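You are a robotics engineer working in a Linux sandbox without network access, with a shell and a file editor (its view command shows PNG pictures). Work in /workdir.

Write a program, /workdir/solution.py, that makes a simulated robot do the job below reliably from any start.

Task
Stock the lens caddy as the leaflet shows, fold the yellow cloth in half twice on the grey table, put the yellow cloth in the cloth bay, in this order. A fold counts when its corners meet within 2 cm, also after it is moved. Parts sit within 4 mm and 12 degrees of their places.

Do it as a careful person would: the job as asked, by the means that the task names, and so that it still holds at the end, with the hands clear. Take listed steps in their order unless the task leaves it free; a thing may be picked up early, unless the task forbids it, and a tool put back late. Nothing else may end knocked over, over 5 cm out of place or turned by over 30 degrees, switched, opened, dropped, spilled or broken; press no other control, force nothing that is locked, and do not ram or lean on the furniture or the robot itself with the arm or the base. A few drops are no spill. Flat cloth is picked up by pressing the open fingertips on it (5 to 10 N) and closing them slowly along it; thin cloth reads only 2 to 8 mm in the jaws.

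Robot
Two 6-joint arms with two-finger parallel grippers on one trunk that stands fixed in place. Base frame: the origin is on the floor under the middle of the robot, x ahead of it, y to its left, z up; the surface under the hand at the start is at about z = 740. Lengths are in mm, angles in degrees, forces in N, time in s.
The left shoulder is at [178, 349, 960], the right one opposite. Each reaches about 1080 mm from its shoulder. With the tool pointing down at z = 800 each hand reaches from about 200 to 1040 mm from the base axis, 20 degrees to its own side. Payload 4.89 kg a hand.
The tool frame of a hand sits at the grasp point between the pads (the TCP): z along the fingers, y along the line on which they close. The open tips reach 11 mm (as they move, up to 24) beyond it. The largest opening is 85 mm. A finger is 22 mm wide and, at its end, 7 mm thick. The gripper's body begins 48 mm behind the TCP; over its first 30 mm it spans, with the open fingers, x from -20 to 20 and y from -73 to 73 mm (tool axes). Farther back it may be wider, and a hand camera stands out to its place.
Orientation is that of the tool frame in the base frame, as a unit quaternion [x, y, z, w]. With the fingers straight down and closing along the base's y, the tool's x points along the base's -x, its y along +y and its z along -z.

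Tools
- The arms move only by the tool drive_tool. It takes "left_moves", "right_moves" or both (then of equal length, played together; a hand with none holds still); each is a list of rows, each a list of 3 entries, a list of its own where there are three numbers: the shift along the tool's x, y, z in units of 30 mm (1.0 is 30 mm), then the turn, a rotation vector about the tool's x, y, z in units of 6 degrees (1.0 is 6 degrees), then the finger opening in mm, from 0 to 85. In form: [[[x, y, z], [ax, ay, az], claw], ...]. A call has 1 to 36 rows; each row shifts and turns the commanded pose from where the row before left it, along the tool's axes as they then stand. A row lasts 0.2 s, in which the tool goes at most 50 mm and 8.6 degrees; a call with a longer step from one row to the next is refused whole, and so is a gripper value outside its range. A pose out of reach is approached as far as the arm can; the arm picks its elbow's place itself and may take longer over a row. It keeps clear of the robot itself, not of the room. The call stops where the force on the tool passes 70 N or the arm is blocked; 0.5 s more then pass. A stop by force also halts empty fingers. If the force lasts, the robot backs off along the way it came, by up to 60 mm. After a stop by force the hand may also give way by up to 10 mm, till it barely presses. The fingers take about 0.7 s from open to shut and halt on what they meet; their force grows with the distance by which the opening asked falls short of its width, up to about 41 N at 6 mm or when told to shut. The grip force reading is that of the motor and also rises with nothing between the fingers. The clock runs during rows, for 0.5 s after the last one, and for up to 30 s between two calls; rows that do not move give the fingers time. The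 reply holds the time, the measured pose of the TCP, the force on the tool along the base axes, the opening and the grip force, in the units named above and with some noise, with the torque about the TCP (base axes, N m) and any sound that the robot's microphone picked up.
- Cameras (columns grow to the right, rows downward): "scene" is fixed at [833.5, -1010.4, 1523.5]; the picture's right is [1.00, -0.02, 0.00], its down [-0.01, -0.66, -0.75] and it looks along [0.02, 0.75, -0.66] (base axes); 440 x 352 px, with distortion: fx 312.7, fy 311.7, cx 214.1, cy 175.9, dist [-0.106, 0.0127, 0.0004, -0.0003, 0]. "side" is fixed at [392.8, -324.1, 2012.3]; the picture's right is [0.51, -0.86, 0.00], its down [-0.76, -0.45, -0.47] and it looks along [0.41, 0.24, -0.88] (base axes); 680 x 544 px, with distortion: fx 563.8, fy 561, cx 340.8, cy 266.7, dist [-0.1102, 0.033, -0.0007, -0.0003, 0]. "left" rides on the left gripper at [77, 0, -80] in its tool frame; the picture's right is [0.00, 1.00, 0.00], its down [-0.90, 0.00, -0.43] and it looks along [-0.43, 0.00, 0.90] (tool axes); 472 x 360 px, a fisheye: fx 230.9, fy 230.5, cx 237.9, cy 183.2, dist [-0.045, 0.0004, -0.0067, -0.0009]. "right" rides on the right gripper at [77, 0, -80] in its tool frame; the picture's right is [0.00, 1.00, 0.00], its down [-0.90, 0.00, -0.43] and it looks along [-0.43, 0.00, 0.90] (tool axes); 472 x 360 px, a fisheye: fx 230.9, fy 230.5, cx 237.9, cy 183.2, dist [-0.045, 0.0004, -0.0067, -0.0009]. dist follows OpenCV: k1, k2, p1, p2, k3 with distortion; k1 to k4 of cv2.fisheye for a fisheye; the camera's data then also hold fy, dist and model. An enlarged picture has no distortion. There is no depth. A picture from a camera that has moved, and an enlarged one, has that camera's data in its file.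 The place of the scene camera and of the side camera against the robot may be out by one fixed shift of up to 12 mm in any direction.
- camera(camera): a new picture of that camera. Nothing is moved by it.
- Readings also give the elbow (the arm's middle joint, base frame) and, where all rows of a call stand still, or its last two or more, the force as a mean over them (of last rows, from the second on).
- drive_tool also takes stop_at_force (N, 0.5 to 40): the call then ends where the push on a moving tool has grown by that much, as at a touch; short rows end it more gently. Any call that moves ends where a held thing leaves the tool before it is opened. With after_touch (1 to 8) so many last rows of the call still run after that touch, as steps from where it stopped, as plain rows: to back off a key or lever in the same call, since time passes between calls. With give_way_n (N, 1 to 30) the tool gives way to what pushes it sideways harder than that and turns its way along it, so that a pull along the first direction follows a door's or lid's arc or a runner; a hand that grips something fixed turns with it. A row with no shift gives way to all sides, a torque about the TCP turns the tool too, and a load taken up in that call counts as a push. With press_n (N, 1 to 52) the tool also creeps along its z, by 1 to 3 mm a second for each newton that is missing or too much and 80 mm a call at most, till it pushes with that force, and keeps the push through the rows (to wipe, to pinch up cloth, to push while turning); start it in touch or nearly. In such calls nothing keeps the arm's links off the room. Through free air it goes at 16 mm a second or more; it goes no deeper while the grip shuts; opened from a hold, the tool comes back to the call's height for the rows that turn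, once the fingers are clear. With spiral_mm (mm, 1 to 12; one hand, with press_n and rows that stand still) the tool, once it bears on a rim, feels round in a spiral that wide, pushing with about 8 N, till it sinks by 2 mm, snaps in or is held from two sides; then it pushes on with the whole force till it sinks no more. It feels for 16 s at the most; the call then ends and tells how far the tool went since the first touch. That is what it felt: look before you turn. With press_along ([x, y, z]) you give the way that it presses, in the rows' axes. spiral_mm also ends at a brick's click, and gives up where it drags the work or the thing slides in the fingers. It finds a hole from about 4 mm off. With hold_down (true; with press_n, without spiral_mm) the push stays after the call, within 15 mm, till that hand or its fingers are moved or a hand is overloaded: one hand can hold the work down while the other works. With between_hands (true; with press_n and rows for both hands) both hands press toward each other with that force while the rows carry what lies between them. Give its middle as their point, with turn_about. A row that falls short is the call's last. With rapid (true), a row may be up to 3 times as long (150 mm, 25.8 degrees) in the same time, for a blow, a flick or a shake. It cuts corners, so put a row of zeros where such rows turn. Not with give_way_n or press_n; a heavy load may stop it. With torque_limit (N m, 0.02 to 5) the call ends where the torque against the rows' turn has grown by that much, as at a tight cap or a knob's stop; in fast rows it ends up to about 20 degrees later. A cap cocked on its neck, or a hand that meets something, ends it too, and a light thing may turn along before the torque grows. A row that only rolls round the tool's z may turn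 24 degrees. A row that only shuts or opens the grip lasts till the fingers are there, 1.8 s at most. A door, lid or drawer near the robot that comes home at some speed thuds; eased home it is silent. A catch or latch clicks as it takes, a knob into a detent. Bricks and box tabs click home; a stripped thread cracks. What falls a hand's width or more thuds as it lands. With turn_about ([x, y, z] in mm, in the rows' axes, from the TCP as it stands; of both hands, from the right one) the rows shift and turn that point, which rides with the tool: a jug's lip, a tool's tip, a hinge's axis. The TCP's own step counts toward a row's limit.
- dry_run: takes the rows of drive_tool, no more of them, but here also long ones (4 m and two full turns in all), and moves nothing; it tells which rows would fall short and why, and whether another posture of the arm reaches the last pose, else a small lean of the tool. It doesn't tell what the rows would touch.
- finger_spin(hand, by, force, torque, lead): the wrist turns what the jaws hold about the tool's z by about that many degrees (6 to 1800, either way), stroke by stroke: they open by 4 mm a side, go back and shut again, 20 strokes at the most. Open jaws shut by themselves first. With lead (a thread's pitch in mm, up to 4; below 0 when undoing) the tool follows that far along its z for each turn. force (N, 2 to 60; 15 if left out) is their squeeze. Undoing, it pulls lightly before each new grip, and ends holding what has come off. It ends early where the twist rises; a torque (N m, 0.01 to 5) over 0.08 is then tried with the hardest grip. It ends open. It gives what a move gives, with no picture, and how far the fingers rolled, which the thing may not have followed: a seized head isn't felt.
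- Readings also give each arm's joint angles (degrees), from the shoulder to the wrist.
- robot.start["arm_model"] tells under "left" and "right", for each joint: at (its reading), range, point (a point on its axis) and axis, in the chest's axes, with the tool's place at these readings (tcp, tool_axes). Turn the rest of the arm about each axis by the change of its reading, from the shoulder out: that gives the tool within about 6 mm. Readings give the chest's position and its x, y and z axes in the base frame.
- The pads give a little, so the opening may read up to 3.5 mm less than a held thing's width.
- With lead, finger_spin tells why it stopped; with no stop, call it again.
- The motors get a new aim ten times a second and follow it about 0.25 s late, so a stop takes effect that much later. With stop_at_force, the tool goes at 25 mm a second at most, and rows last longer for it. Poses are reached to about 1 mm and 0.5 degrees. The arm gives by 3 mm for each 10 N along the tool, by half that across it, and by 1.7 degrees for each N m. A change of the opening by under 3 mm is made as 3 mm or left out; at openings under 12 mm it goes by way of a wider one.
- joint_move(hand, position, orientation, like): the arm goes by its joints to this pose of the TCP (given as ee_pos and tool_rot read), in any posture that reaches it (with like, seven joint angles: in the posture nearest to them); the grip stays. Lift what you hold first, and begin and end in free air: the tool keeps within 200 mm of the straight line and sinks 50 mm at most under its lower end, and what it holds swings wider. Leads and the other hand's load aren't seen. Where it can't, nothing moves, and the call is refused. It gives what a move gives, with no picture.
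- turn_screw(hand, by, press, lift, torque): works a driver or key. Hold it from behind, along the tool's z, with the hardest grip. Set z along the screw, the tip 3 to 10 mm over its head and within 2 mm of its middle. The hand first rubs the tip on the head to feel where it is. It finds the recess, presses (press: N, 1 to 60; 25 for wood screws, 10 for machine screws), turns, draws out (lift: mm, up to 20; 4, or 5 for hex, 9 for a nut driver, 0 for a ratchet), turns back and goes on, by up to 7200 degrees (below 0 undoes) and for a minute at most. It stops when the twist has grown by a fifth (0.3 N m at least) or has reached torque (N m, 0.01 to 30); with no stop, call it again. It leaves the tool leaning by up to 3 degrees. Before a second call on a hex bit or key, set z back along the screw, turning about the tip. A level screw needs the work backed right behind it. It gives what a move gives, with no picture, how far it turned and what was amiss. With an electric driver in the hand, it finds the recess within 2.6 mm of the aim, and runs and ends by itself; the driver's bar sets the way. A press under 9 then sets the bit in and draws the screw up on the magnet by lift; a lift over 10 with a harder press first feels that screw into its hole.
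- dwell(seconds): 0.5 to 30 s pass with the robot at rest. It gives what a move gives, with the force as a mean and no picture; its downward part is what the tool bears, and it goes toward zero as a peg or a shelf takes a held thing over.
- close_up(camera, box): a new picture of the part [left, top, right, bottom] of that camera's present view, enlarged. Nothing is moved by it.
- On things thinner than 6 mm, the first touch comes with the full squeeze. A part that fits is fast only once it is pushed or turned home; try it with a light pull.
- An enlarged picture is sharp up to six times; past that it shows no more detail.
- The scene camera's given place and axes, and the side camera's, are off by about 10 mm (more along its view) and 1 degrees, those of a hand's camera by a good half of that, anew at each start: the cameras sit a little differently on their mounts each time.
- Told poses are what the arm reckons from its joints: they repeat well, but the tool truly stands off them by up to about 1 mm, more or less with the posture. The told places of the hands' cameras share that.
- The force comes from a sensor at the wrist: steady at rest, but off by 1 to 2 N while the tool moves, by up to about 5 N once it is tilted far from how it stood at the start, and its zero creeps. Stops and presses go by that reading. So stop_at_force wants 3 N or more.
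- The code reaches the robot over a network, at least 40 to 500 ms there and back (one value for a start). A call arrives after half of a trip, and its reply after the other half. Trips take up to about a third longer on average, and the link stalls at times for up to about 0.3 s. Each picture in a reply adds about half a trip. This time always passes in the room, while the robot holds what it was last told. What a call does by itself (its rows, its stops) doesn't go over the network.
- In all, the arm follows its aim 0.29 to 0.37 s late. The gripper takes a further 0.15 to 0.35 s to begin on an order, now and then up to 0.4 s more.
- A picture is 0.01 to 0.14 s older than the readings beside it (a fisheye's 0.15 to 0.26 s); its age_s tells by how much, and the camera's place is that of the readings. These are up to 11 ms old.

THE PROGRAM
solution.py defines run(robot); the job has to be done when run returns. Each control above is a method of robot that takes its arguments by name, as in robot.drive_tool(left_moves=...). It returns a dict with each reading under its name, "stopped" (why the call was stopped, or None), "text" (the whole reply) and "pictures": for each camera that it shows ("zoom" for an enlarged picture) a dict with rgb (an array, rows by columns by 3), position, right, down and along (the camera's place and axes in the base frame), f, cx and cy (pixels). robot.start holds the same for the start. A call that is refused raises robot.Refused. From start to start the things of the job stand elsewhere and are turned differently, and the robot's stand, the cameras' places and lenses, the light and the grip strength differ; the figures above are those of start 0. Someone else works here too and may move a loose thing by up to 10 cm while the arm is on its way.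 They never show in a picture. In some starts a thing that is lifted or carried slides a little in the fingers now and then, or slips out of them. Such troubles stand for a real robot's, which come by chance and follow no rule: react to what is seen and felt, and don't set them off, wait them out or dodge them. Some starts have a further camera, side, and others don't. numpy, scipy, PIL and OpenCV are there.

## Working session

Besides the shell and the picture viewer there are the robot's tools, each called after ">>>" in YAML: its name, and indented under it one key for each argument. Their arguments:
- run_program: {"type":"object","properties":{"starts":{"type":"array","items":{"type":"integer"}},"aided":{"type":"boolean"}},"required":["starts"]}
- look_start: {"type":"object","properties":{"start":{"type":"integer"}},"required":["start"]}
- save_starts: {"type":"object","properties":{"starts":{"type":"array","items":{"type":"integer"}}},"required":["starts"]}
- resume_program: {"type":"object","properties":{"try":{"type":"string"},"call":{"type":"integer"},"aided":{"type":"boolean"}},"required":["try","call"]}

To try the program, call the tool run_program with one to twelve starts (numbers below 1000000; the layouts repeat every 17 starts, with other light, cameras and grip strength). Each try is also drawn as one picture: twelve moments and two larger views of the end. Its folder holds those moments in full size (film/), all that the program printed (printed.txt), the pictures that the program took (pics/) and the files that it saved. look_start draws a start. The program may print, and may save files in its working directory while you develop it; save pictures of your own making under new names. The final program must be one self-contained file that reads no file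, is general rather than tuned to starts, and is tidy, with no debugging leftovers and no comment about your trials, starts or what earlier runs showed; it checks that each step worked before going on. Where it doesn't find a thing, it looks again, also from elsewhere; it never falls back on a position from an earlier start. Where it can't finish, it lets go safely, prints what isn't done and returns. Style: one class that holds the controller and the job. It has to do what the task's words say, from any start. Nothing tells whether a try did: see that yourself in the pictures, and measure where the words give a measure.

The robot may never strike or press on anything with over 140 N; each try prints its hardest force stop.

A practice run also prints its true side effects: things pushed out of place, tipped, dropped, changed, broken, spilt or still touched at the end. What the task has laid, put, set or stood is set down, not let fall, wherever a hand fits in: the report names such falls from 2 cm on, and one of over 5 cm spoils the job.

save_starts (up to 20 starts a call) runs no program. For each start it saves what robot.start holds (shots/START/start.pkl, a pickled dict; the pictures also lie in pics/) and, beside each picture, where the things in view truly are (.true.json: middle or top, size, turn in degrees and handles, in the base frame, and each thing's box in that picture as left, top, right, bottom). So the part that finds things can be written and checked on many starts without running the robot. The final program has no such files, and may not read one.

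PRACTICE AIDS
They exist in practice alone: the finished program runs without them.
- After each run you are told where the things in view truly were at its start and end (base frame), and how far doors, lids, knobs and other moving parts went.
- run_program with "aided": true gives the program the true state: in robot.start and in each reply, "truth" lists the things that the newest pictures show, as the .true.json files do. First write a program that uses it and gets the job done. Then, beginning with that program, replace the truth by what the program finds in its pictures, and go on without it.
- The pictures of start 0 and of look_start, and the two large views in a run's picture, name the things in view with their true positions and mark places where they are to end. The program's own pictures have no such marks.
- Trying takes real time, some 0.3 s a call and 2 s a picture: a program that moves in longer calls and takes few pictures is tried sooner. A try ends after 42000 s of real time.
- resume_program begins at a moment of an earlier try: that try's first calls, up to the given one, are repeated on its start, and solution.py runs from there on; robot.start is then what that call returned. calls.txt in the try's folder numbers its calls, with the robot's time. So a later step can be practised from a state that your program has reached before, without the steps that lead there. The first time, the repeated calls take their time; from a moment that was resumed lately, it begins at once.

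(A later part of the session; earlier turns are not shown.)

View /tmp/a.png

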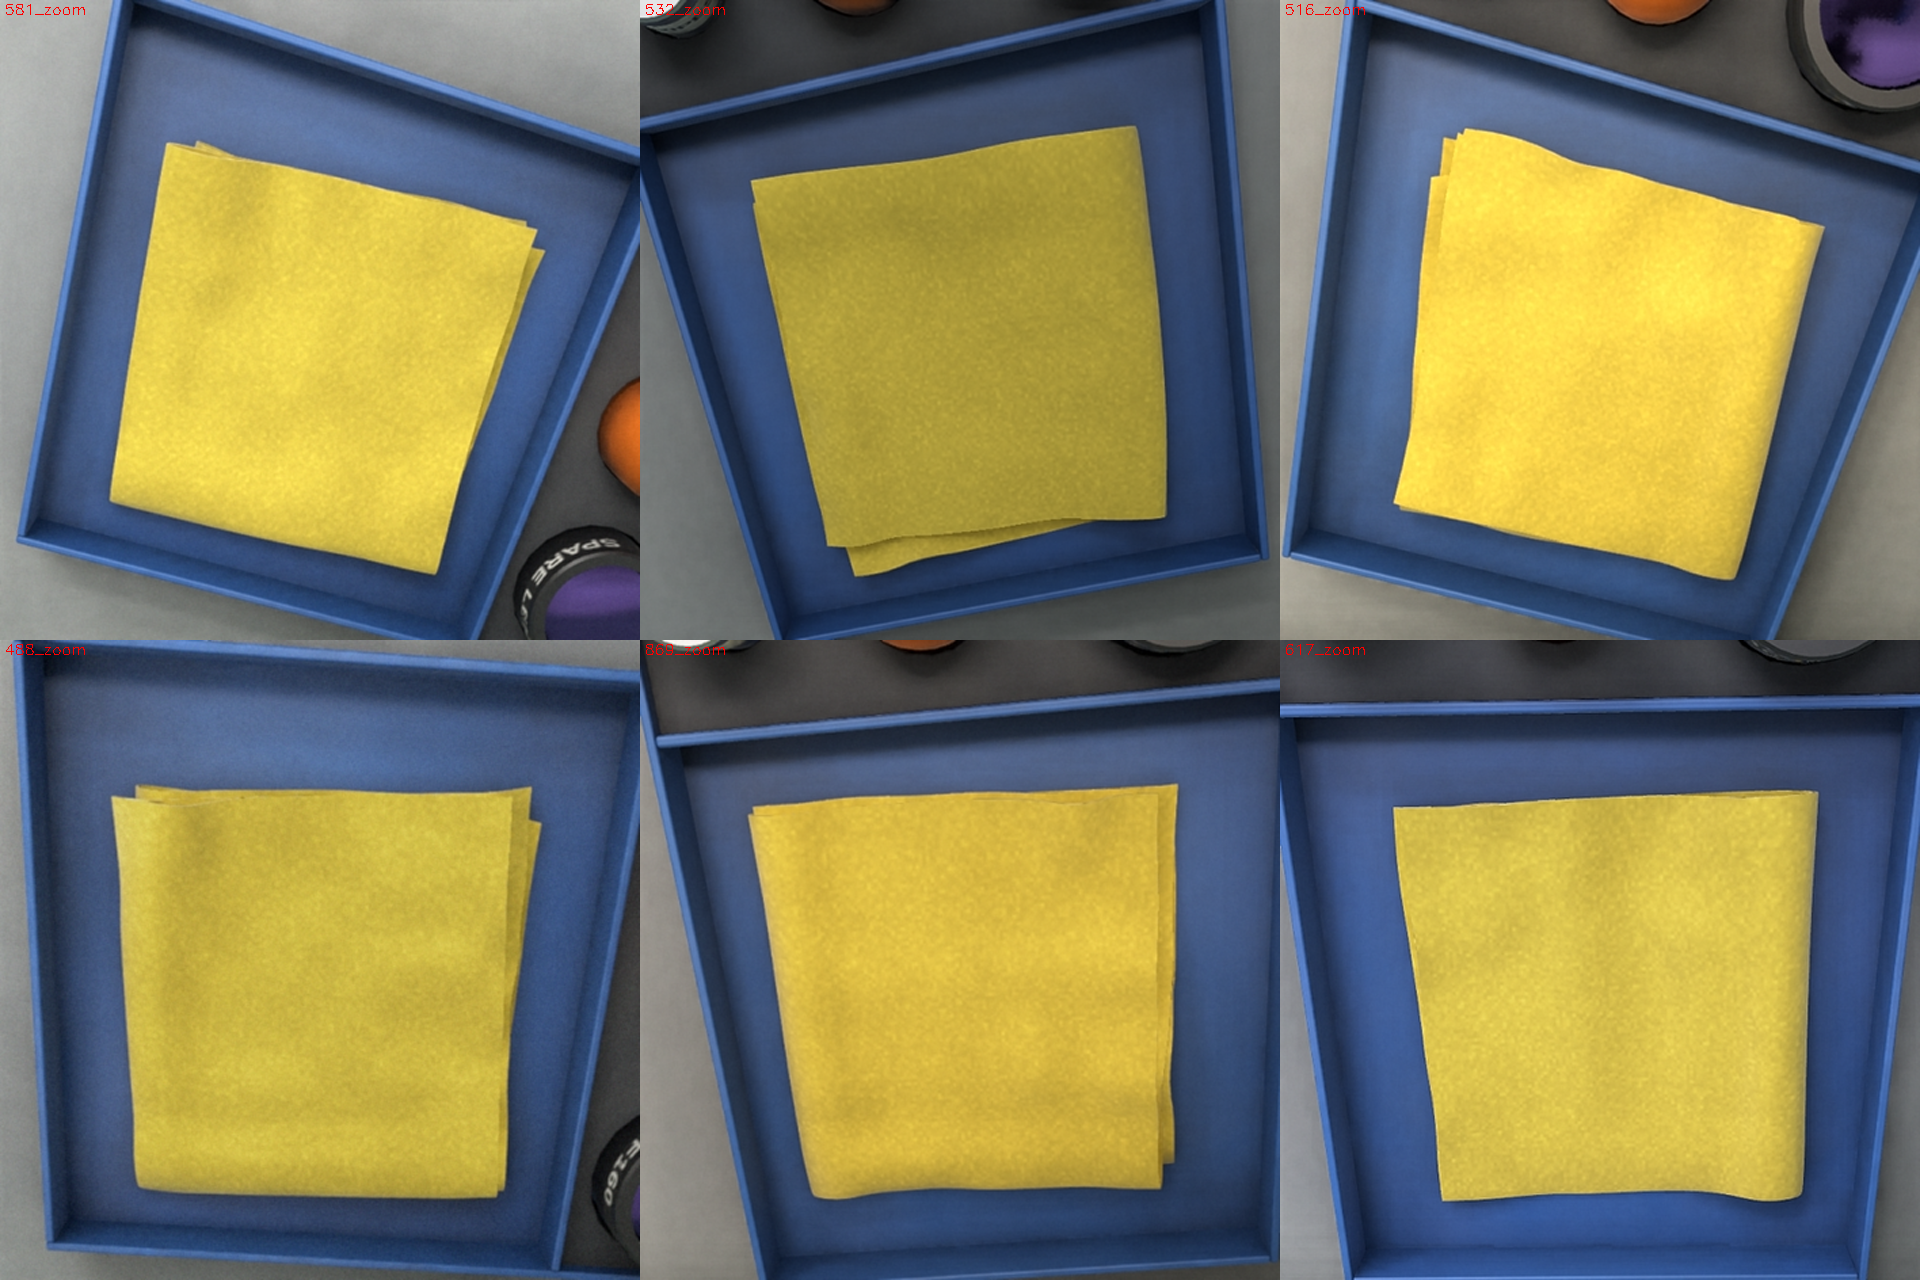

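```bash
cd /workdir; cat src/dev.py | head -150; cat cx.py | head -60; grep -n "pairs\|PAIRS" runs/048_start84/log.txt | head; tail -40 runs/048_start84/log.txt | cut -c1-260
```

```text
    # DEV ONLY
    logf = None
    count = 0
    def note(self, *a, picture=None, shape=None, body=None, image=None, marks=None):
        import time
        if Job.logf is None:
            Job.logf = open("log.txt", "w"); Job.t0 = time.time()
        def f(x):
            if isinstance(x, (float, np.floating)): return "%.2f" % x
            if isinstance(x, np.ndarray): return str(np.round(x.astype(float), 1).tolist()).replace(" ", "")
            return str(x)
        tag = ""
        if picture is not None or image is not None:
            Job.count += 1; tag = "n%03d" % Job.count
            im = image if image is not None else picture["rgb"].copy()
            im = np.ascontiguousarray(im)
            if shape is not None and body is not None:
                pts, _, _ = shape(picture, body)
                for u in self.project(picture, body[0] + body[1].apply(pts)):
                    if np.abs(u).max() < 5000: cv2.circle(im, (int(u[0] * 16), int(u[1] * 16)), 10, (255, 0, 255), -1, cv2.LINE_AA, 4)
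            if marks is not None:
                for u in self.project(picture, np.asarray(marks, float).reshape(-1, 3)):
                    if np.abs(u).max() < 5000: cv2.circle(im, (int(u[0]), int(u[1])), 3, (255, 0, 0), 1)
            cv2.imwrite(tag + "_" + str(a[0]).replace(" ", "_")[:20] + ".jpg", im[..., ::-1], [1, 92])
        print("%5.0f %6.1f c%d" % (time.time() - Job.t0, self.now["time_s"], getattr(self.robot, "calls", 0)), tag, *map(f, a), file=Job.logf, flush=True)
    def keep(self, name, data):
        import pickle
        def slim(x):
            if isinstance(x, dict): return {k: slim(v) for k, v in x.items() if k not in ("tone", "hsv", "open") and not isinstance(k, tuple)}
            if isinstance(x, (list, tuple)): return [slim(v) for v in x]
            return x
        Job.count += 1
        pickle.dump(slim(data), open("k%03d_%s.pkl" % (Job.count, name), "wb"))
    def truth(self, name):
        return getattr(self.robot, "seen", {}).get(name)


class Counted:
    def __init__(s, r):
        s.r, s.calls, s.start, s.Refused, s.seen = r, 0, r.start, r.Refused, {}
        s.take(r.start)
    def take(s, out):
        for t in out.get("truth") or []:
            old = s.seen.get(t["name"])
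            if old and t["name"] == "lens caddy" and getattr(s, "job", None) and (np.abs(np.subtract(t["centre"], old["centre"])).max() > 0.9 or abs(t["yaw"] - old["yaw"]) > 0.9):
                s.job.note("CADDY MOVED", np.subtract(t["centre"], old["centre"]), t["yaw"] - old["yaw"], *[np.array(out.get(h + k, [0])) for h in HANDS for k in ("_ee_pos", "_gripper_width", "_force")])
            s.seen[t["name"]] = t
    def __getattr__(s, k):
        def call(**kw):
            s.calls += 1; out = getattr(s.r, k)(**kw); s.take(out); return out
        return call



def _cl(s, tag=''):
    c = s.truth('yellow cloth')
    if not c: return None
    q = np.array(c['own_corners'])
    s.note('CL', tag, q.astype(int).tolist(), c['top_z'], c['lies_open'], 'sides', np.linalg.norm(q - np.roll(q, 1, 0), axis=1).round(), 'diag', np.linalg.norm(q[:2] - q[2:], axis=1).round())
    return q
def _shot(s, tag, centre, size=420, cams=('scene', 'side')):
    for cam in cams:
        c = s.robot.start['pictures'].get(cam)
        if c is None: continue
        c = s.mounted(c, np.zeros(6)); u = s.project(c, np.array(centre, float)); k = size / 2 * c['f'] / np.linalg.norm(centre - c['eye'])
        H, W = c['rgb'].shape[:2]
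        try: r = s.robot.close_up(camera=cam, box=[int(max(0, u[0] - k)), int(max(0, u[1] - k)), int(min(W, u[0] + k)), int(min(H, u[1] + k))])
        except s.robot.Refused: continue
        s.note(tag + '_' + cam, image=r['pictures']['zoom']['rgb'])
def _hang(s): s.cl('hang'); s.note('widths', s.width('left'), s.width('right')); return True
Job.cl, Job.shot, Job.dev_hang, Job.dev_laid = _cl, _shot, _hang, lambda s: s.cl('laid')
def _setup(s):
    tb = s.truth('grey table'); tc = np.array(tb.get('top', tb.get('centre')))[:2]
    s.table = np.array([tc - [242, 585], tc + [242, 585]]); cd = s.truth('lens caddy')
    s.caddy = np.r_[cd['centre'][:2], TABLE_Z], s.turn(cd['yaw'])
    s.parts = {n: (np.r_[s.truth(n)['centre'][:2], TABLE_Z], Rotation.identity()) for n in PARTS if s.truth(n)}
    s.leaflet = np.r_[tc + [47, -370], TABLE_Z]; s.map_room()
Job.dev_setup = _setup
def _tq(s): return np.array(s.truth('yellow cloth')['own_corners'], float)
def _shake(s, way, amp, n, rows=1):
    out = {}
    for h in s.pinched:
        d = s.attitude(s.pose(h)).inv().apply(np.array(way, float) * amp) / 30
        row = lambda k: [(k * d / rows).tolist(), [0, 0, 0], 0.0]
        out[h] = [row(.5)] * rows + ([row(-1)] * rows + [row(1)] * rows) * n + [row(-.5)] * rows + [row(0)] * 6
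    s.drive(out, rapid=True)
def _flip(s):
    s.facing += 180; s.pinched = {h: (-side, tw - 180, p) for h, (side, tw, p) in s.pinched.items()}
def _view(s, tag):
    c = s.see_cloth(np.array(s.truth('yellow cloth')['centre'])); return c, s.cl('STATE ' + tag)
Job.tq, Job.dev_shake, Job.dev_flip, Job.view = _tq, _shake, _flip, _view
KEEP = 'pinched facing opening mount skews grey table caddy parts stocked free clutter heap'.split()
def _save(s, **more):
    s.now = s.robot.dwell(seconds=0.5)
    import pickle
    pickle.dump({**{k: getattr(s, k) for k in KEEP}, **more}, open('state_%.1f.pkl' % s.now['time_s'], 'wb')); s.note('SAVED')
def _load(s):
    import pickle, glob
    fs = sorted(f for dt in (0, -.1, -.2, -.3, -.4, -.5, -.6, -.7, -.8, -.9, -1.0) for f in glob.glob('/workdir/runs/*_start%d/state_%.1f.pkl' % (s.S, s.robot.t0 + dt)))
    if not fs: return False
    for k, v in pickle.load(open(fs[-1], 'rb')).items(): setattr(s, k, v)
    s.note('LOADED', fs[-1]); return True
Job.save, Job.load = _save, _load
def _free(s, corners):
    q = s.cl('look'); s.note('free corners', *corners, 'err', *[(q[np.linalg.norm(q[:, :2] - c, axis=1).argmin()] - np.r_[c, 740]) for c in corners])
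Job.dev_free = _free
Job.dev_tag = ''
def _trust(s, corner):
    return int(np.linalg.norm(s.tq()[:, :2] - corner['place'], axis=1).min()) if s.truth('yellow cloth') else -1
Job.dev_trust = _trust
def _pairs(s, tag):
    if not s.truth('yellow cloth'): return
    q = s.tq(); d = np.linalg.norm(q[:, None] - q, axis=-1)
    s.note('PAIRS', tag, 'ab %d cd %d | ad %d bc %d | ac %d bd %d' % (d[0, 1], d[2, 3], d[0, 3], d[1, 2], d[0, 2], d[1, 3]))
Job.pairs = _pairs
Job.dev_scoop, Job.dev_lever, Job.dev_limit = 55.0, 50.0, 1e9
Job.dev_late = lambda s: s.now['time_s'] > s.dev_limit
Job.dev_splay, Job.dev_iron, Job.dev_grip, Job.dev_step = 0.25, 3.0, (32.0, 10, 1), lambda s, step: step
def _held(s, name, picture, body, foot, upright):
    t = s.truth(name)
    if not t: return
    mid = s.height(name) / 2 * UP
    s.note('HELD', name, 'true-prior', np.array(t['centre']) - foot - upright.apply(mid), 'true-fit', np.array(t['centre']) - body[0] - body[1].apply(mid), 'tilt true', t.get('tilt'), 'prior', s.tilt((foot, upright)), 'fit', s.tilt(body))
Job.dev_held = _held
Job.dev_press, Job.dev_speed, Job.dev_leans, Job.dev_aside, Job.dev_shots = 4, 8.0, (40, 35, 30), 15.0, ()
def _peek(s, tag):
    if tag in s.dev_shots or 'all' in s.dev_shots:
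        for h in HANDS:
            if np.abs(s.pose(h) - HOME[h]).max() > 50:
                p = s.look(h); s.note(tag + '_' + h, image=p['rgb']); mid = s.tips(h)
        s.shot(tag, mid + [40, 0, 0], 380, ('scene',))
    s.cl(tag); s.pairs(tag)
Job.dev_peek = _peek
def _side(s, side, flaws):
    if s.truth('yellow cloth'): s.note('SIDE', side, np.array(flaws), 'true', np.linalg.norm(s.tq()[None, :, :2] - side[:, None], axis=-1).min(1))
def _free(s, corners, misses, shifts):
    if not s.truth('yellow cloth'): return s.note('free corners', s.folds, 'blunt', np.array(misses), 'shifts', shifts)
    q = s.tq(); s.note('free corners', s.folds, 'blunt', np.array(misses), 'shifts', shifts, 'err', *[(q[np.argsort(np.linalg.norm(q[:, :2] - c, axis=1))[:1 + s.folds]] - np.r_[c, 740]) for c in corners])
Job.dev_side, Job.dev_free = _side, _free

def run(robot):
    import os, re, pickle, json, glob
    r = Counted(robot)
    m = re.search(r'start(\d+)', os.getcwd()); S = int(m.group(1)) if m else -1
    resumed = 'arm_model' not in robot.start or robot.start.get('time_s', 0) > 1
    if resumed:
        now = robot.start; r.t0 = now.get('time_s', 0)
        if S < 0:
            S = FORCE_START
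        r.start = pickle.load(open('/workdir/shots/%d/start.pkl' % (S % 17), 'rb'))
        seen = {}
        for f in glob.glob('/workdir/shots/%d/pics/*.true.json' % (S % 17)):
            for t in json.load(open(f))['things']: seen[t['name']] = t
        r.seen = {**seen, **r.seen}
    s = Job(r); r.job = s; s.S = S; s.resumed = resumed
    if resumed:
        s.now = now if 'left_ee_pos' in now else r.dwell(seconds=0.5)
        s.opening = {h: (0.0 if s.width(h) < 12 else float(min(85, round(s.width(h))))) for h in HANDS}
    s.note('cwd', os.getcwd(), resumed, list(robot.start)[:8])
    try: main(s)
    except Job.Unfinished as e: s.note('UNFINISHED', e)
    except Exception as e:
        import traceback; s.note('CRASH', traceback.format_exc())
FORCE_START = 2
338: 4526 1481.0 c661  PAIRS folds 0 ab 84 cd 178 | ad 104 bc 157 | ac 222 bd 37
363: 5223 1549.9 c688  PAIRS folds 0 ab 163 cd 217 | ad 157 bc 200 | ac 273 bd 18
387: 5952 1610.4 c715  PAIRS folds 0 ab 242 cd 239 | ad 217 bc 196 | ac 304 bd 329
413: 6571 1681.0 c742  PAIRS folds 0 ab 235 cd 248 | ad 251 bc 229 | ac 337 bd 343
426: 6700 1704.2 c758  PAIRS folds 0 ab 234 cd 246 | ad 250 bc 215 | ac 324 bd 344
439: 6797 1725.4 c767  PAIRS risen ab 234 cd 244 | ad 249 bc 217 | ac 326 bd 341
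441: 6863 1729.5 c768  PAIRS shut ab 236 cd 244 | ad 245 bc 220 | ac 329 bd 339
444: 6960 1734.8 c769  PAIRS hang ab 238 cd 243 | ad 254 bc 229 | ac 336 bd 345
446: 7057 1740.8 c770  PAIRS look ab 240 cd 242 | ad 209 bc 192 | ac 306 bd 321
451: 7147 1745.6 c773  PAIRS look ab 240 cd 243 | ad 65 bc 67 | ac 250 bd 249
 6797 1725.4 c767  CL risen [[735, 46, 747], [716, -188, 741], [499, -180, 754], [486, 64, 760]] 762.00 0.93 sides [250.0,235.0,218.0,244.0] diag [327.0,342.0]
 6797 1725.4 c767  PAIRS risen ab 234 cd 244 | ad 249 bc 217 | ac 326 bd 341
 6863 1729.5 c768  CL shut [[731, 47, 747], [712, -189, 741], [492, -180, 751], [486, 64, 759]] 762.00 0.92 sides [246.0,237.0,220.0,244.0] diag [330.0,340.0]
 6863 1729.5 c768  PAIRS shut ab 236 cd 244 | ad 245 bc 220 | ac 329 bd 339
 6863 1729.5 c768  clamped 0 left 1.60 35.50 [0.7, -2.5, 2.1] right 1.90 17.80 [2.8, 1.0, -2.1]
 6960 1734.8 c769  CL hang [[461, 50, 775], [471, -188, 791], [477, -180, 1020], [474, 63, 1029]] 1032.00 0.13 sides [255.0,239.0,229.0,243.0] diag [336.0,346.0]
 6960 1734.8 c769  PAIRS hang ab 238 cd 243 | ad 254 bc 229 | ac 336 bd 345
 7057 1740.8 c770  CL look [[538, 51, 743], [552, -189, 742], [700, -179, 864], [699, 63, 876]] 876.00 0.63 sides [209.0,240.0,192.0,242.0] diag [306.0,321.0]
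 7057 1740.8 c770  PAIRS look ab 240 cd 242 | ad 209 bc 192 | ac 306 bd 321
 7059 1740.8 c771 n170 free
 7063 1740.8 c772 n172 free
 7063 1740.8 c772  free corners 0 blunt [8.0,7.2,9.2,1.1] shifts [[-5.2,-17.5],[10.1,-7.9]] err [[-0.6,0.7,3.0]] [[-1.2,-1.2,2.0]]
 7147 1745.6 c773  CL look [[542, 51, 743], [549, -189, 741], [586, -190, 797], [564, 52, 805]] 808.00 0.49 sides [66.0,240.0,67.0,243.0] diag [251.0,250.0]
 7147 1745.6 c773  PAIRS look ab 240 cd 243 | ad 65 bc 67 | ac 250 bd 249
 7150 1745.6 c774 n174 free
 7154 1745.6 c775 n176 free
 7154 1745.6 c775  free corners 0 blunt [8.3,5.4,9.0,-3.8] shifts [[5.2,0.1],[-2.6,-0.4]] err [[-1.8,0.6,3.0]] [[-1.5,-0.8,1.0]]
 7213 1749.3 c776  CL look [[543, 51, 742], [544, -191, 742], [565, -192, 758], [551, 50, 766]] 768.00 0.48 sides [25.0,242.0,26.0,243.0] diag [245.0,242.0]
 7213 1749.3 c776  PAIRS look ab 242 cd 242 | ad 25 bc 26 | ac 244 bd 242
 7216 1749.3 c777 n178 free
 7219 1749.3 c778 n180 free
 7219 1749.3 c778  free corners 0 blunt [7.8,5.6,6.6,-8.6] shifts [[0.4,1.0],[-4.5,-1.4]] err [[-1.2,-0.4,2.0]] [[-2.0,-1.3,2.0]]
 7252 1751.3 c779  CL placed [[544, 51, 742], [540, -190, 742], [561, -192, 757], [551, 50, 766]] 767.00 0.49 sides [25.0,241.0,26.0,242.0] diag [244.0,241.0]
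 7252 1751.3 c779  PAIRS placed ab 241 cd 242 | ad 25 bc 25 | ac 244 bd 241
 7279 1753.2 c780  CL opened [[544, 51, 744], [541, -190, 742], [565, -192, 759], [553, 51, 767]] 768.00 0.50 sides [25.0,241.0,29.0,243.0] diag [244.0,243.0]
 7279 1753.2 c780  PAIRS opened ab 241 cd 243 | ad 24 bc 29 | ac 244 bd 242
 7307 1755.8 c781  CL drawn [[543, 51, 741], [541, -191, 742], [558, -191, 742], [543, 53, 742]] 755.00 0.50 sides [2.0,242.0,17.0,244.0] diag [242.0,244.0]
 7307 1755.8 c781  PAIRS drawn ab 242 cd 244 | ad 2 bc 17 | ac 242 bd 244
 7366 1771.5 c790  CL STATE [[543, 51, 741], [541, -191, 742], [558, -191, 742], [543, 53, 742]] 755.00 0.50 sides [2.0,242.0,17.0,244.0] diag [242.0,244.0]
 7366 1771.5 c790  PAIRS folds 1 ab 242 cd 244 | ad 2 bc 17 | ac 242 bd 244
 7366 1771.5 c790  misfit [128.0,260.8] 2.98 0.52 [-0.1,2.0,6.3,10.1]
 7366 1771.5 c790  STEP offer 6 0.52
 7367 1771.5 c790  slide right 0.38 [605.5,-70.8,754.1,-0.7,0.0,0.0] [651.7,-70.0,754.1,-0.7,0.0,0.0] [651.7,-70.0,754.1,87.5,0.0,0.0] [607.8,-65.0,754.1,87.5,0.0,0.0]
 7387 1778.0 c793  unshifted right 0 1847
 7418 1782.4 c796  CL pressed [[544, 51, 741], [541, -191, 742], [558, -191, 742], [543, 52, 742]] 756.00 0.50 sides [2.0,242.0,17.0,243.0] diag [242.0,243.0]
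 7491 1788.3 c797  CL slid [[490, -124, 738], [730, -133, 742], [731, -115, 742], [489, -125, 739]] 755.00 0.49 sides [2.0,240.0,18.0,242.0] diag [241.0,241.0]
 7491 1788.3 c797  slid [1.3,0.4,-0.7,0.1,0.2,-0.5] [4.1, 0.3, 9.0]
 7514 1789.9 c798  stop stopped in row 4 (right hand): the held thing left the tool; the commanded pose is now the measured one
 7526 1791.5 c799  UNFINISHED the cloth could not be folded neatly
 7538 1795.2 c800  END ['the cloth is not folded twice', 'the cloth is not in its bay']
```

```bash
cd /workdir; cat strip.py; cat build.sh; cat ed.py
```

```text
import ast, glob, re, sys
src = ''.join(open(f).read() for f in sorted(glob.glob('/workdir/src/[0-9]*.py')))
src = re.sub(r'.*# DEV\n', '', src)
for a in (' and not self.dev_peek("hang")', ' and self.dev_hang()', ' and not self.dev_late()'):
    src = src.replace(a, '')
def isdev(n):
    if isinstance(n, ast.Expr) and isinstance(n.value, ast.Call) and isinstance(n.value.func, ast.Attribute):
        f = n.value.func
        return isinstance(f.value, ast.Name) and f.value.id == 'self' and (f.attr in ('note', 'cl', 'keep', 'pairs') or f.attr.startswith('dev_'))
    return isinstance(n, (ast.For, ast.If)) and not n.orelse and all(map(isdev, n.body))
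drop = set()
for n in ast.walk(ast.parse(src)):
    if isdev(n): drop |= set(range(n.lineno, n.end_lineno + 1))
src = ''.join(l for i, l in enumerate(src.splitlines(True), 1) if i not in drop)
src = src.rstrip('\n') + '\n\n\ndef run(robot):\n    Job(robot).do()\n'
open('/workdir/final.py', 'w').write(src)
tree = ast.parse(src)
names = [n.id for n in ast.walk(tree) if isinstance(n, ast.Name) and isinstance(n.ctx, ast.Load)]
attrs = [n.attr for n in ast.walk(tree) if isinstance(n, ast.Attribute) and isinstance(n.ctx, ast.Load)]
cls = [n for n in tree.body if isinstance(n, ast.ClassDef)][0]
for n in tree.body:
    if isinstance(n, ast.Assign):
        for t in ast.walk(n.targets[0]):
            if isinstance(t, ast.Name) and t.id not in names: print('unused constant', t.id)
    if isinstance(n, ast.ImportFrom):
        for a in n.names:
            if a.name not in names: print('unused import', a.name)
methods = {n.name for n in cls.body if isinstance(n, (ast.FunctionDef, ast.ClassDef))}
stored = {n.attr for n in ast.walk(cls) if isinstance(n, ast.Attribute) and isinstance(n.ctx, ast.Store)}
for m in methods | stored:
    if m not in attrs and m != '__init__': print('unused member', m)
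for n in ast.walk(cls):
    if isinstance(n, ast.Attribute) and isinstance(n.value, ast.Name) and n.value.id == 'self' and n.attr not in methods | stored: print('UNDEFINED', n.attr, n.lineno)
for f in cls.body:
    if isinstance(f, ast.FunctionDef):
        ld = {n.id for n in ast.walk(f) if isinstance(n, ast.Name) and isinstance(n.ctx, ast.Load)}
        st = {n.id for n in ast.walk(f) if isinstance(n, ast.Name) and isinstance(n.ctx, ast.Store)} | {a.arg for a in f.args.args}
        for v in st - ld - {'_'}: print('unused local', f.name, v)
L = src.splitlines()
print(len(L), 'lines;', sum(len(l) > 120 for l in L), 'over 120; longest', max(map(len, L)))
#!/bin/bash
# dev build: ./build.sh main.py
cd /workdir; cat src/[0-9]*.py src/dev.py > lib.py; cat lib.py $1 > solution.py; python3 -m py_compile solution.py && date
import re
def sub(f,a,b):
    f='/workdir/src/'+f; s=open(f).read(); assert s.count(a)==1,(f,a,s.count(a)); open(f,'w').write(s.replace(a,b))
def cut(name):
    """remove a method from whichever file has it; returns (file, position)"""
    import glob
    for f in glob.glob('/workdir/src/[0-9]*.py'):
        s=open(f).read(); m=re.search(r'(    @staticmethod\n)?    def '+name+r'\(.*?\n\n(?=    (def |@|# -)|\Z)',s,re.S)
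        if m: open(f,'w').write(s[:m.start()]+s[m.end():]); return f,m.start()
    raise KeyError(name)
def put(name,text):
    f,i=cut(name); s=open(f).read(); open(f,'w').write(s[:i]+text.strip('\n')+'\n\n'+s[i:])
```

```bash
cd /workdir; for d in runs/047_start* runs/048_start*; do echo "== $d"; grep -E "PAIRS (folds [12]|DONE|drawn)|STEP|misfit" $d/log.txt | awk '{$1="";$2="";$3="";print}' | tail -22 | grep -E "PAIRS|STEP" | sed -e 's/PAIRS//; s/ab //; s/cd //; s/ad //; s/bc //; s/ac //; s/bd //; s/| //g; s/STEP /->/' | awk '{if ($1 ~ /^->/) printf "%s ", $1; else printf "[%s] ", $0}' | sed 's/\[  */[/g'; echo; done
```

```text
== runs/047_start72
->fold ->draw_in ->offer ->fold [drawn 237 244 5 3 240 241] [folds 1 237 244 5 3 240 241] ->offer [folds 1 235 238 6 7 235 238] ->fold [drawn 2 15 12 4 5 12] [folds 2 2 15 12 4 5 12] ->offer [folds 2 9 15 12 5 6 14] ->stow [drawn 6 13 14 5 1 13] [folds 2 6 13 14 5 1 13] [DONE 6 13 14 5 1 13] 
== runs/047_start73
->shake_out ->shake_out ->shake_out ->shake_out ->offer ->draw_in ->offer ->draw_in ->offer ->draw_in ->shake_out 
== runs/047_start74
->fold [drawn 245 245 255 255 348 359] ->offer ->fold [drawn 249 248 1 1 248 249] [folds 1 249 248 1 1 248 249] ->offer [folds 1 245 245 2 2 244 246] ->fold [drawn 3 3 3 1 4 2] [folds 2 3 3 3 1 4 2] ->offer [folds 2 3 3 2 3 4 1] ->stow [drawn 2 2 2 1 3 1] [folds 2 2 2 2 1 3 1] [DONE 2 2 2 1 3 1] 
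== runs/047_start75
->draw_in ->offer ->fold [drawn 250 249 248 256 361 348] ->shake_out ->offer ->fold [drawn 1 8 246 243 244 245] [folds 1 1 8 246 243 244 245] ->offer [folds 1 5 8 246 242 245 243] ->fold [drawn 2 4 4 4 4 2] [folds 2 2 4 4 4 4 2] ->offer [folds 2 4 10 12 6 8 8] ->stow [drawn 3 3 7 4 6 5] 
== runs/047_start76
->fold ->draw_in ->shake_out ->offer ->fold ->draw_in ->offer ->fold ->draw_in ->shake_out ->shake_out ->shake_out ->shake_out ->shake_out ->shake_out ->offer ->fold ->draw_in ->offer ->fold ->draw_in ->shake_out 
== runs/047_start77
[folds 1 7 5 244 246 245 245] ->draw_in [folds 1 2 5 249 248 250 247] ->offer [folds 1 7 5 246 248 247 247] ->fold [folds 1 7 5 246 248 247 247] ->draw_in [folds 1 3 5 250 248 251 247] ->shake_out ->shake_out ->shake_out ->shake_out ->shake_out ->offer ->fold [drawn 246 240 237 253 354 335] 
== runs/047_start78
->offer ->draw_in ->offer ->fold [drawn 3 5 246 253 252 248] [folds 1 3 5 246 253 252 248] ->offer [folds 1 3 5 243 250 248 245] ->fold [drawn 10 5 15 7 13 8] [folds 2 10 5 15 7 13 8] ->offer [folds 2 11 5 17 9 15 10] ->stow [drawn 10 5 16 7 16 6] [folds 2 10 5 16 7 16 6] [DONE 10 5 16 7 16 6] 
== runs/047_start79
->fold ->draw_in ->offer ->fold [drawn 246 248 10 5 246 247] [folds 1 246 248 10 5 246 247] ->offer [folds 1 247 248 11 5 247 248] ->fold [drawn 3 10 10 3 1 10] [folds 2 3 10 10 3 1 10] ->offer [folds 2 7 9 11 3 7 11] ->stow [drawn 2 9 13 4 4 11] [folds 2 2 9 13 4 4 11] [DONE 2 9 13 4 4 11] 
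== runs/047_start80
->shake_out ->shake_out ->offer ->fold [drawn 5 3 245 247 247 245] [folds 1 5 3 245 247 247 245] ->offer [folds 1 5 8 240 245 246 240] ->fold [drawn 12 3 10 5 8 1] [folds 2 12 3 10 5 8 1] ->offer [folds 2 13 3 10 10 9 7] ->stow [drawn 11 3 10 4 11 1] [folds 2 11 3 10 4 11 1] [DONE 11 3 10 4 11 1] 
== runs/047_start81
->draw_in ->shake_out ->offer ->fold [drawn 1 6 243 243 244 242] [folds 1 1 6 243 243 244 242] ->offer [folds 1 1 13 237 243 242 237] ->fold [drawn 4 8 6 8 7 2] [folds 2 4 8 6 8 7 2] ->offer [folds 2 4 10 7 15 13 6] ->stow [drawn 3 6 5 9 8 5] [folds 2 3 6 5 9 8 5] [DONE 3 6 5 9 8 5] 
== runs/047_start82
->shake_out ->shake_out ->offer ->fold [drawn 9 5 247 251 250 248] [folds 1 9 5 247 251 250 248] ->offer [folds 1 10 5 243 248 246 244] ->fold [drawn 9 1 2 9 2 7] [folds 2 9 1 2 9 2 7] ->offer [folds 2 9 5 2 12 6 8] ->stow [drawn 6 2 3 7 3 5] [folds 2 6 2 3 7 3 5] [DONE 6 2 3 7 3 5] 
== runs/047_start83
[folds 1 252 249 3 4 250 251] ->offer [folds 1 253 248 5 4 251 250] ->fold [folds 1 253 248 5 4 251 250] ->draw_in [folds 1 255 251 2 4 252 254] ->offer [folds 1 253 249 5 3 252 250] ->fold [folds 1 253 249 5 3 252 250] ->draw_in [folds 1 253 250 3 4 251 252] ->shake_out ->offer 
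== runs/048_start84
->shake_out ->shake_out ->shake_out ->offer ->fold [drawn 242 244 2 17 242 244] [folds 1 242 244 2 17 242 244] ->offer 
== runs/048_start85
->shake_out ->shake_out ->offer ->fold [drawn 18 4 248 227 244 231] [folds 1 18 4 248 227 244 231] ->offer [folds 1 19 7 244 226 243 227] ->fold [drawn 6 6 3 10 9 6] [folds 2 6 6 3 10 9 6] ->offer [folds 2 7 7 4 11 11 7] ->stow [drawn 2 4 1 7 5 3] [folds 2 2 4 1 7 5 3] [DONE 2 4 1 7 5 3] 
== runs/048_start86
->shake_out ->shake_out ->offer ->fold [drawn 4 7 248 249 252 245] [folds 1 4 7 248 249 252 245] ->offer [folds 1 4 11 244 248 251 241] ->fold [drawn 5 7 8 5 6 9] [folds 2 5 7 8 5 6 9] ->offer [folds 2 7 7 8 9 6 10] ->stow [drawn 6 8 6 5 9 6] [folds 2 6 8 6 5 9 6] [DONE 6 8 6 5 9 6] 
== runs/048_start87
->shake_out ->shake_out ->shake_out ->shake_out ->shake_out ->offer ->fold [drawn 241 251 6 10 250 242] 
== runs/048_start88
->fold ->draw_in ->offer ->fold [drawn 6 8 252 250 252 250] [folds 1 6 8 252 250 252 250] ->offer [folds 1 6 15 246 250 253 244] ->fold [drawn 8 12 7 14 11 2] [folds 2 8 12 7 14 11 2] ->offer [folds 2 11 14 7 19 13 5] ->stow [drawn 7 11 7 12 13 1] [folds 2 7 11 7 12 13 1] [DONE 7 11 7 12 13 1] 
== runs/048_start89
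->offer ->draw_in ->offer ->fold [drawn 14 3 246 244 244 246] [folds 1 14 3 246 244 244 246] ->offer [folds 1 15 10 247 243 244 247] ->fold [drawn 6 7 14 1 7 8] [folds 2 6 7 14 1 7 8] ->offer [folds 2 12 9 20 1 11 9] ->stow [drawn 5 4 7 1 5 5] [folds 2 5 4 7 1 5 5] [DONE 5 4 7 1 5 5] 
== runs/048_start90
->shake_out ->offer ->fold [drawn 244 247 251 254 355 349] ->draw_in ->offer ->fold [drawn 242 252 8 6 248 246] [folds 1 242 252 8 6 248 246] ->offer [folds 1 243 251 7 6 249 245] ->fold [drawn 9 8 4 2 10 6] [folds 2 9 8 4 2 10 6] ->offer [folds 2 13 11 3 3 13 11] ->stow [drawn 12 10 4 2 13 9] 
== runs/048_start91
->fold [drawn 238 115 250 243 257 330] ->offer ->fold [drawn 4 1 249 250 250 249] [folds 1 4 1 249 250 250 249] ->offer [folds 1 4 3 249 250 250 249] ->fold [drawn 10 2 9 17 9 16] [folds 2 10 2 9 17 9 16] ->offer [folds 2 13 3 19 19 18 19] ->stow [drawn 11 3 9 19 9 19] [folds 2 11 3 9 19 9 19] [DONE 11 3 9 19 9 19] 
== runs/048_start92
->offer ->shake_out ->offer ->fold [drawn 250 245 5 10 245 250] [folds 1 250 245 5 10 245 250] ->offer [folds 1 251 244 4 12 245 251] ->fold [drawn 13 7 6 13 3 10] [folds 2 13 7 6 13 3 10] ->offer [folds 2 16 10 9 12 7 9] ->stow [drawn 7 9 5 7 4 8] [folds 2 7 9 5 7 4 8] [DONE 7 9 5 7 4 8] 
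== runs/048_start93
->shake_out ->shake_out ->offer ->fold [drawn 8 3 249 242 250 241] [folds 1 8 3 249 242 250 241] ->offer [folds 1 8 3 249 243 250 242] ->fold [drawn 8 6 11 5 6 4] [folds 2 8 6 11 5 6 4] ->offer [folds 2 7 7 11 7 7 4] ->stow [drawn 10 4 9 6 6 4] [folds 2 10 4 9 6 6 4] [DONE 10 4 9 6 6 4] 
== runs/048_start94
->shake_out ->shake_out ->offer ->fold [drawn 3 9 250 248 250 248] [folds 1 3 9 250 248 250 248] ->offer [folds 1 5 8 248 248 248 248] ->fold [drawn 2 2 4 6 5 4] [folds 2 2 2 4 6 5 4] ->offer [folds 2 2 5 2 8 6 3] ->stow [drawn 2 4 2 5 6 2] [folds 2 2 4 2 5 6 2] [DONE 2 4 2 5 6 2] 
== runs/048_start95
->offer [folds 1 8 5 242 247 247 242] ->fold [drawn 14 12 250 254 262 242] [folds 1 14 12 250 254 262 242] ->offer [folds 1 17 12 250 253 262 241] ->fold [drawn 11 15 23 3 8 13] [folds 2 11 15 23 3 8 13] ->offer [folds 2 12 15 23 3 9 12] ->stow [drawn 7 15 19 3 6 14] [folds 2 7 15 19 3 6 14] [DONE 7 15 19 3 6 14] 
```

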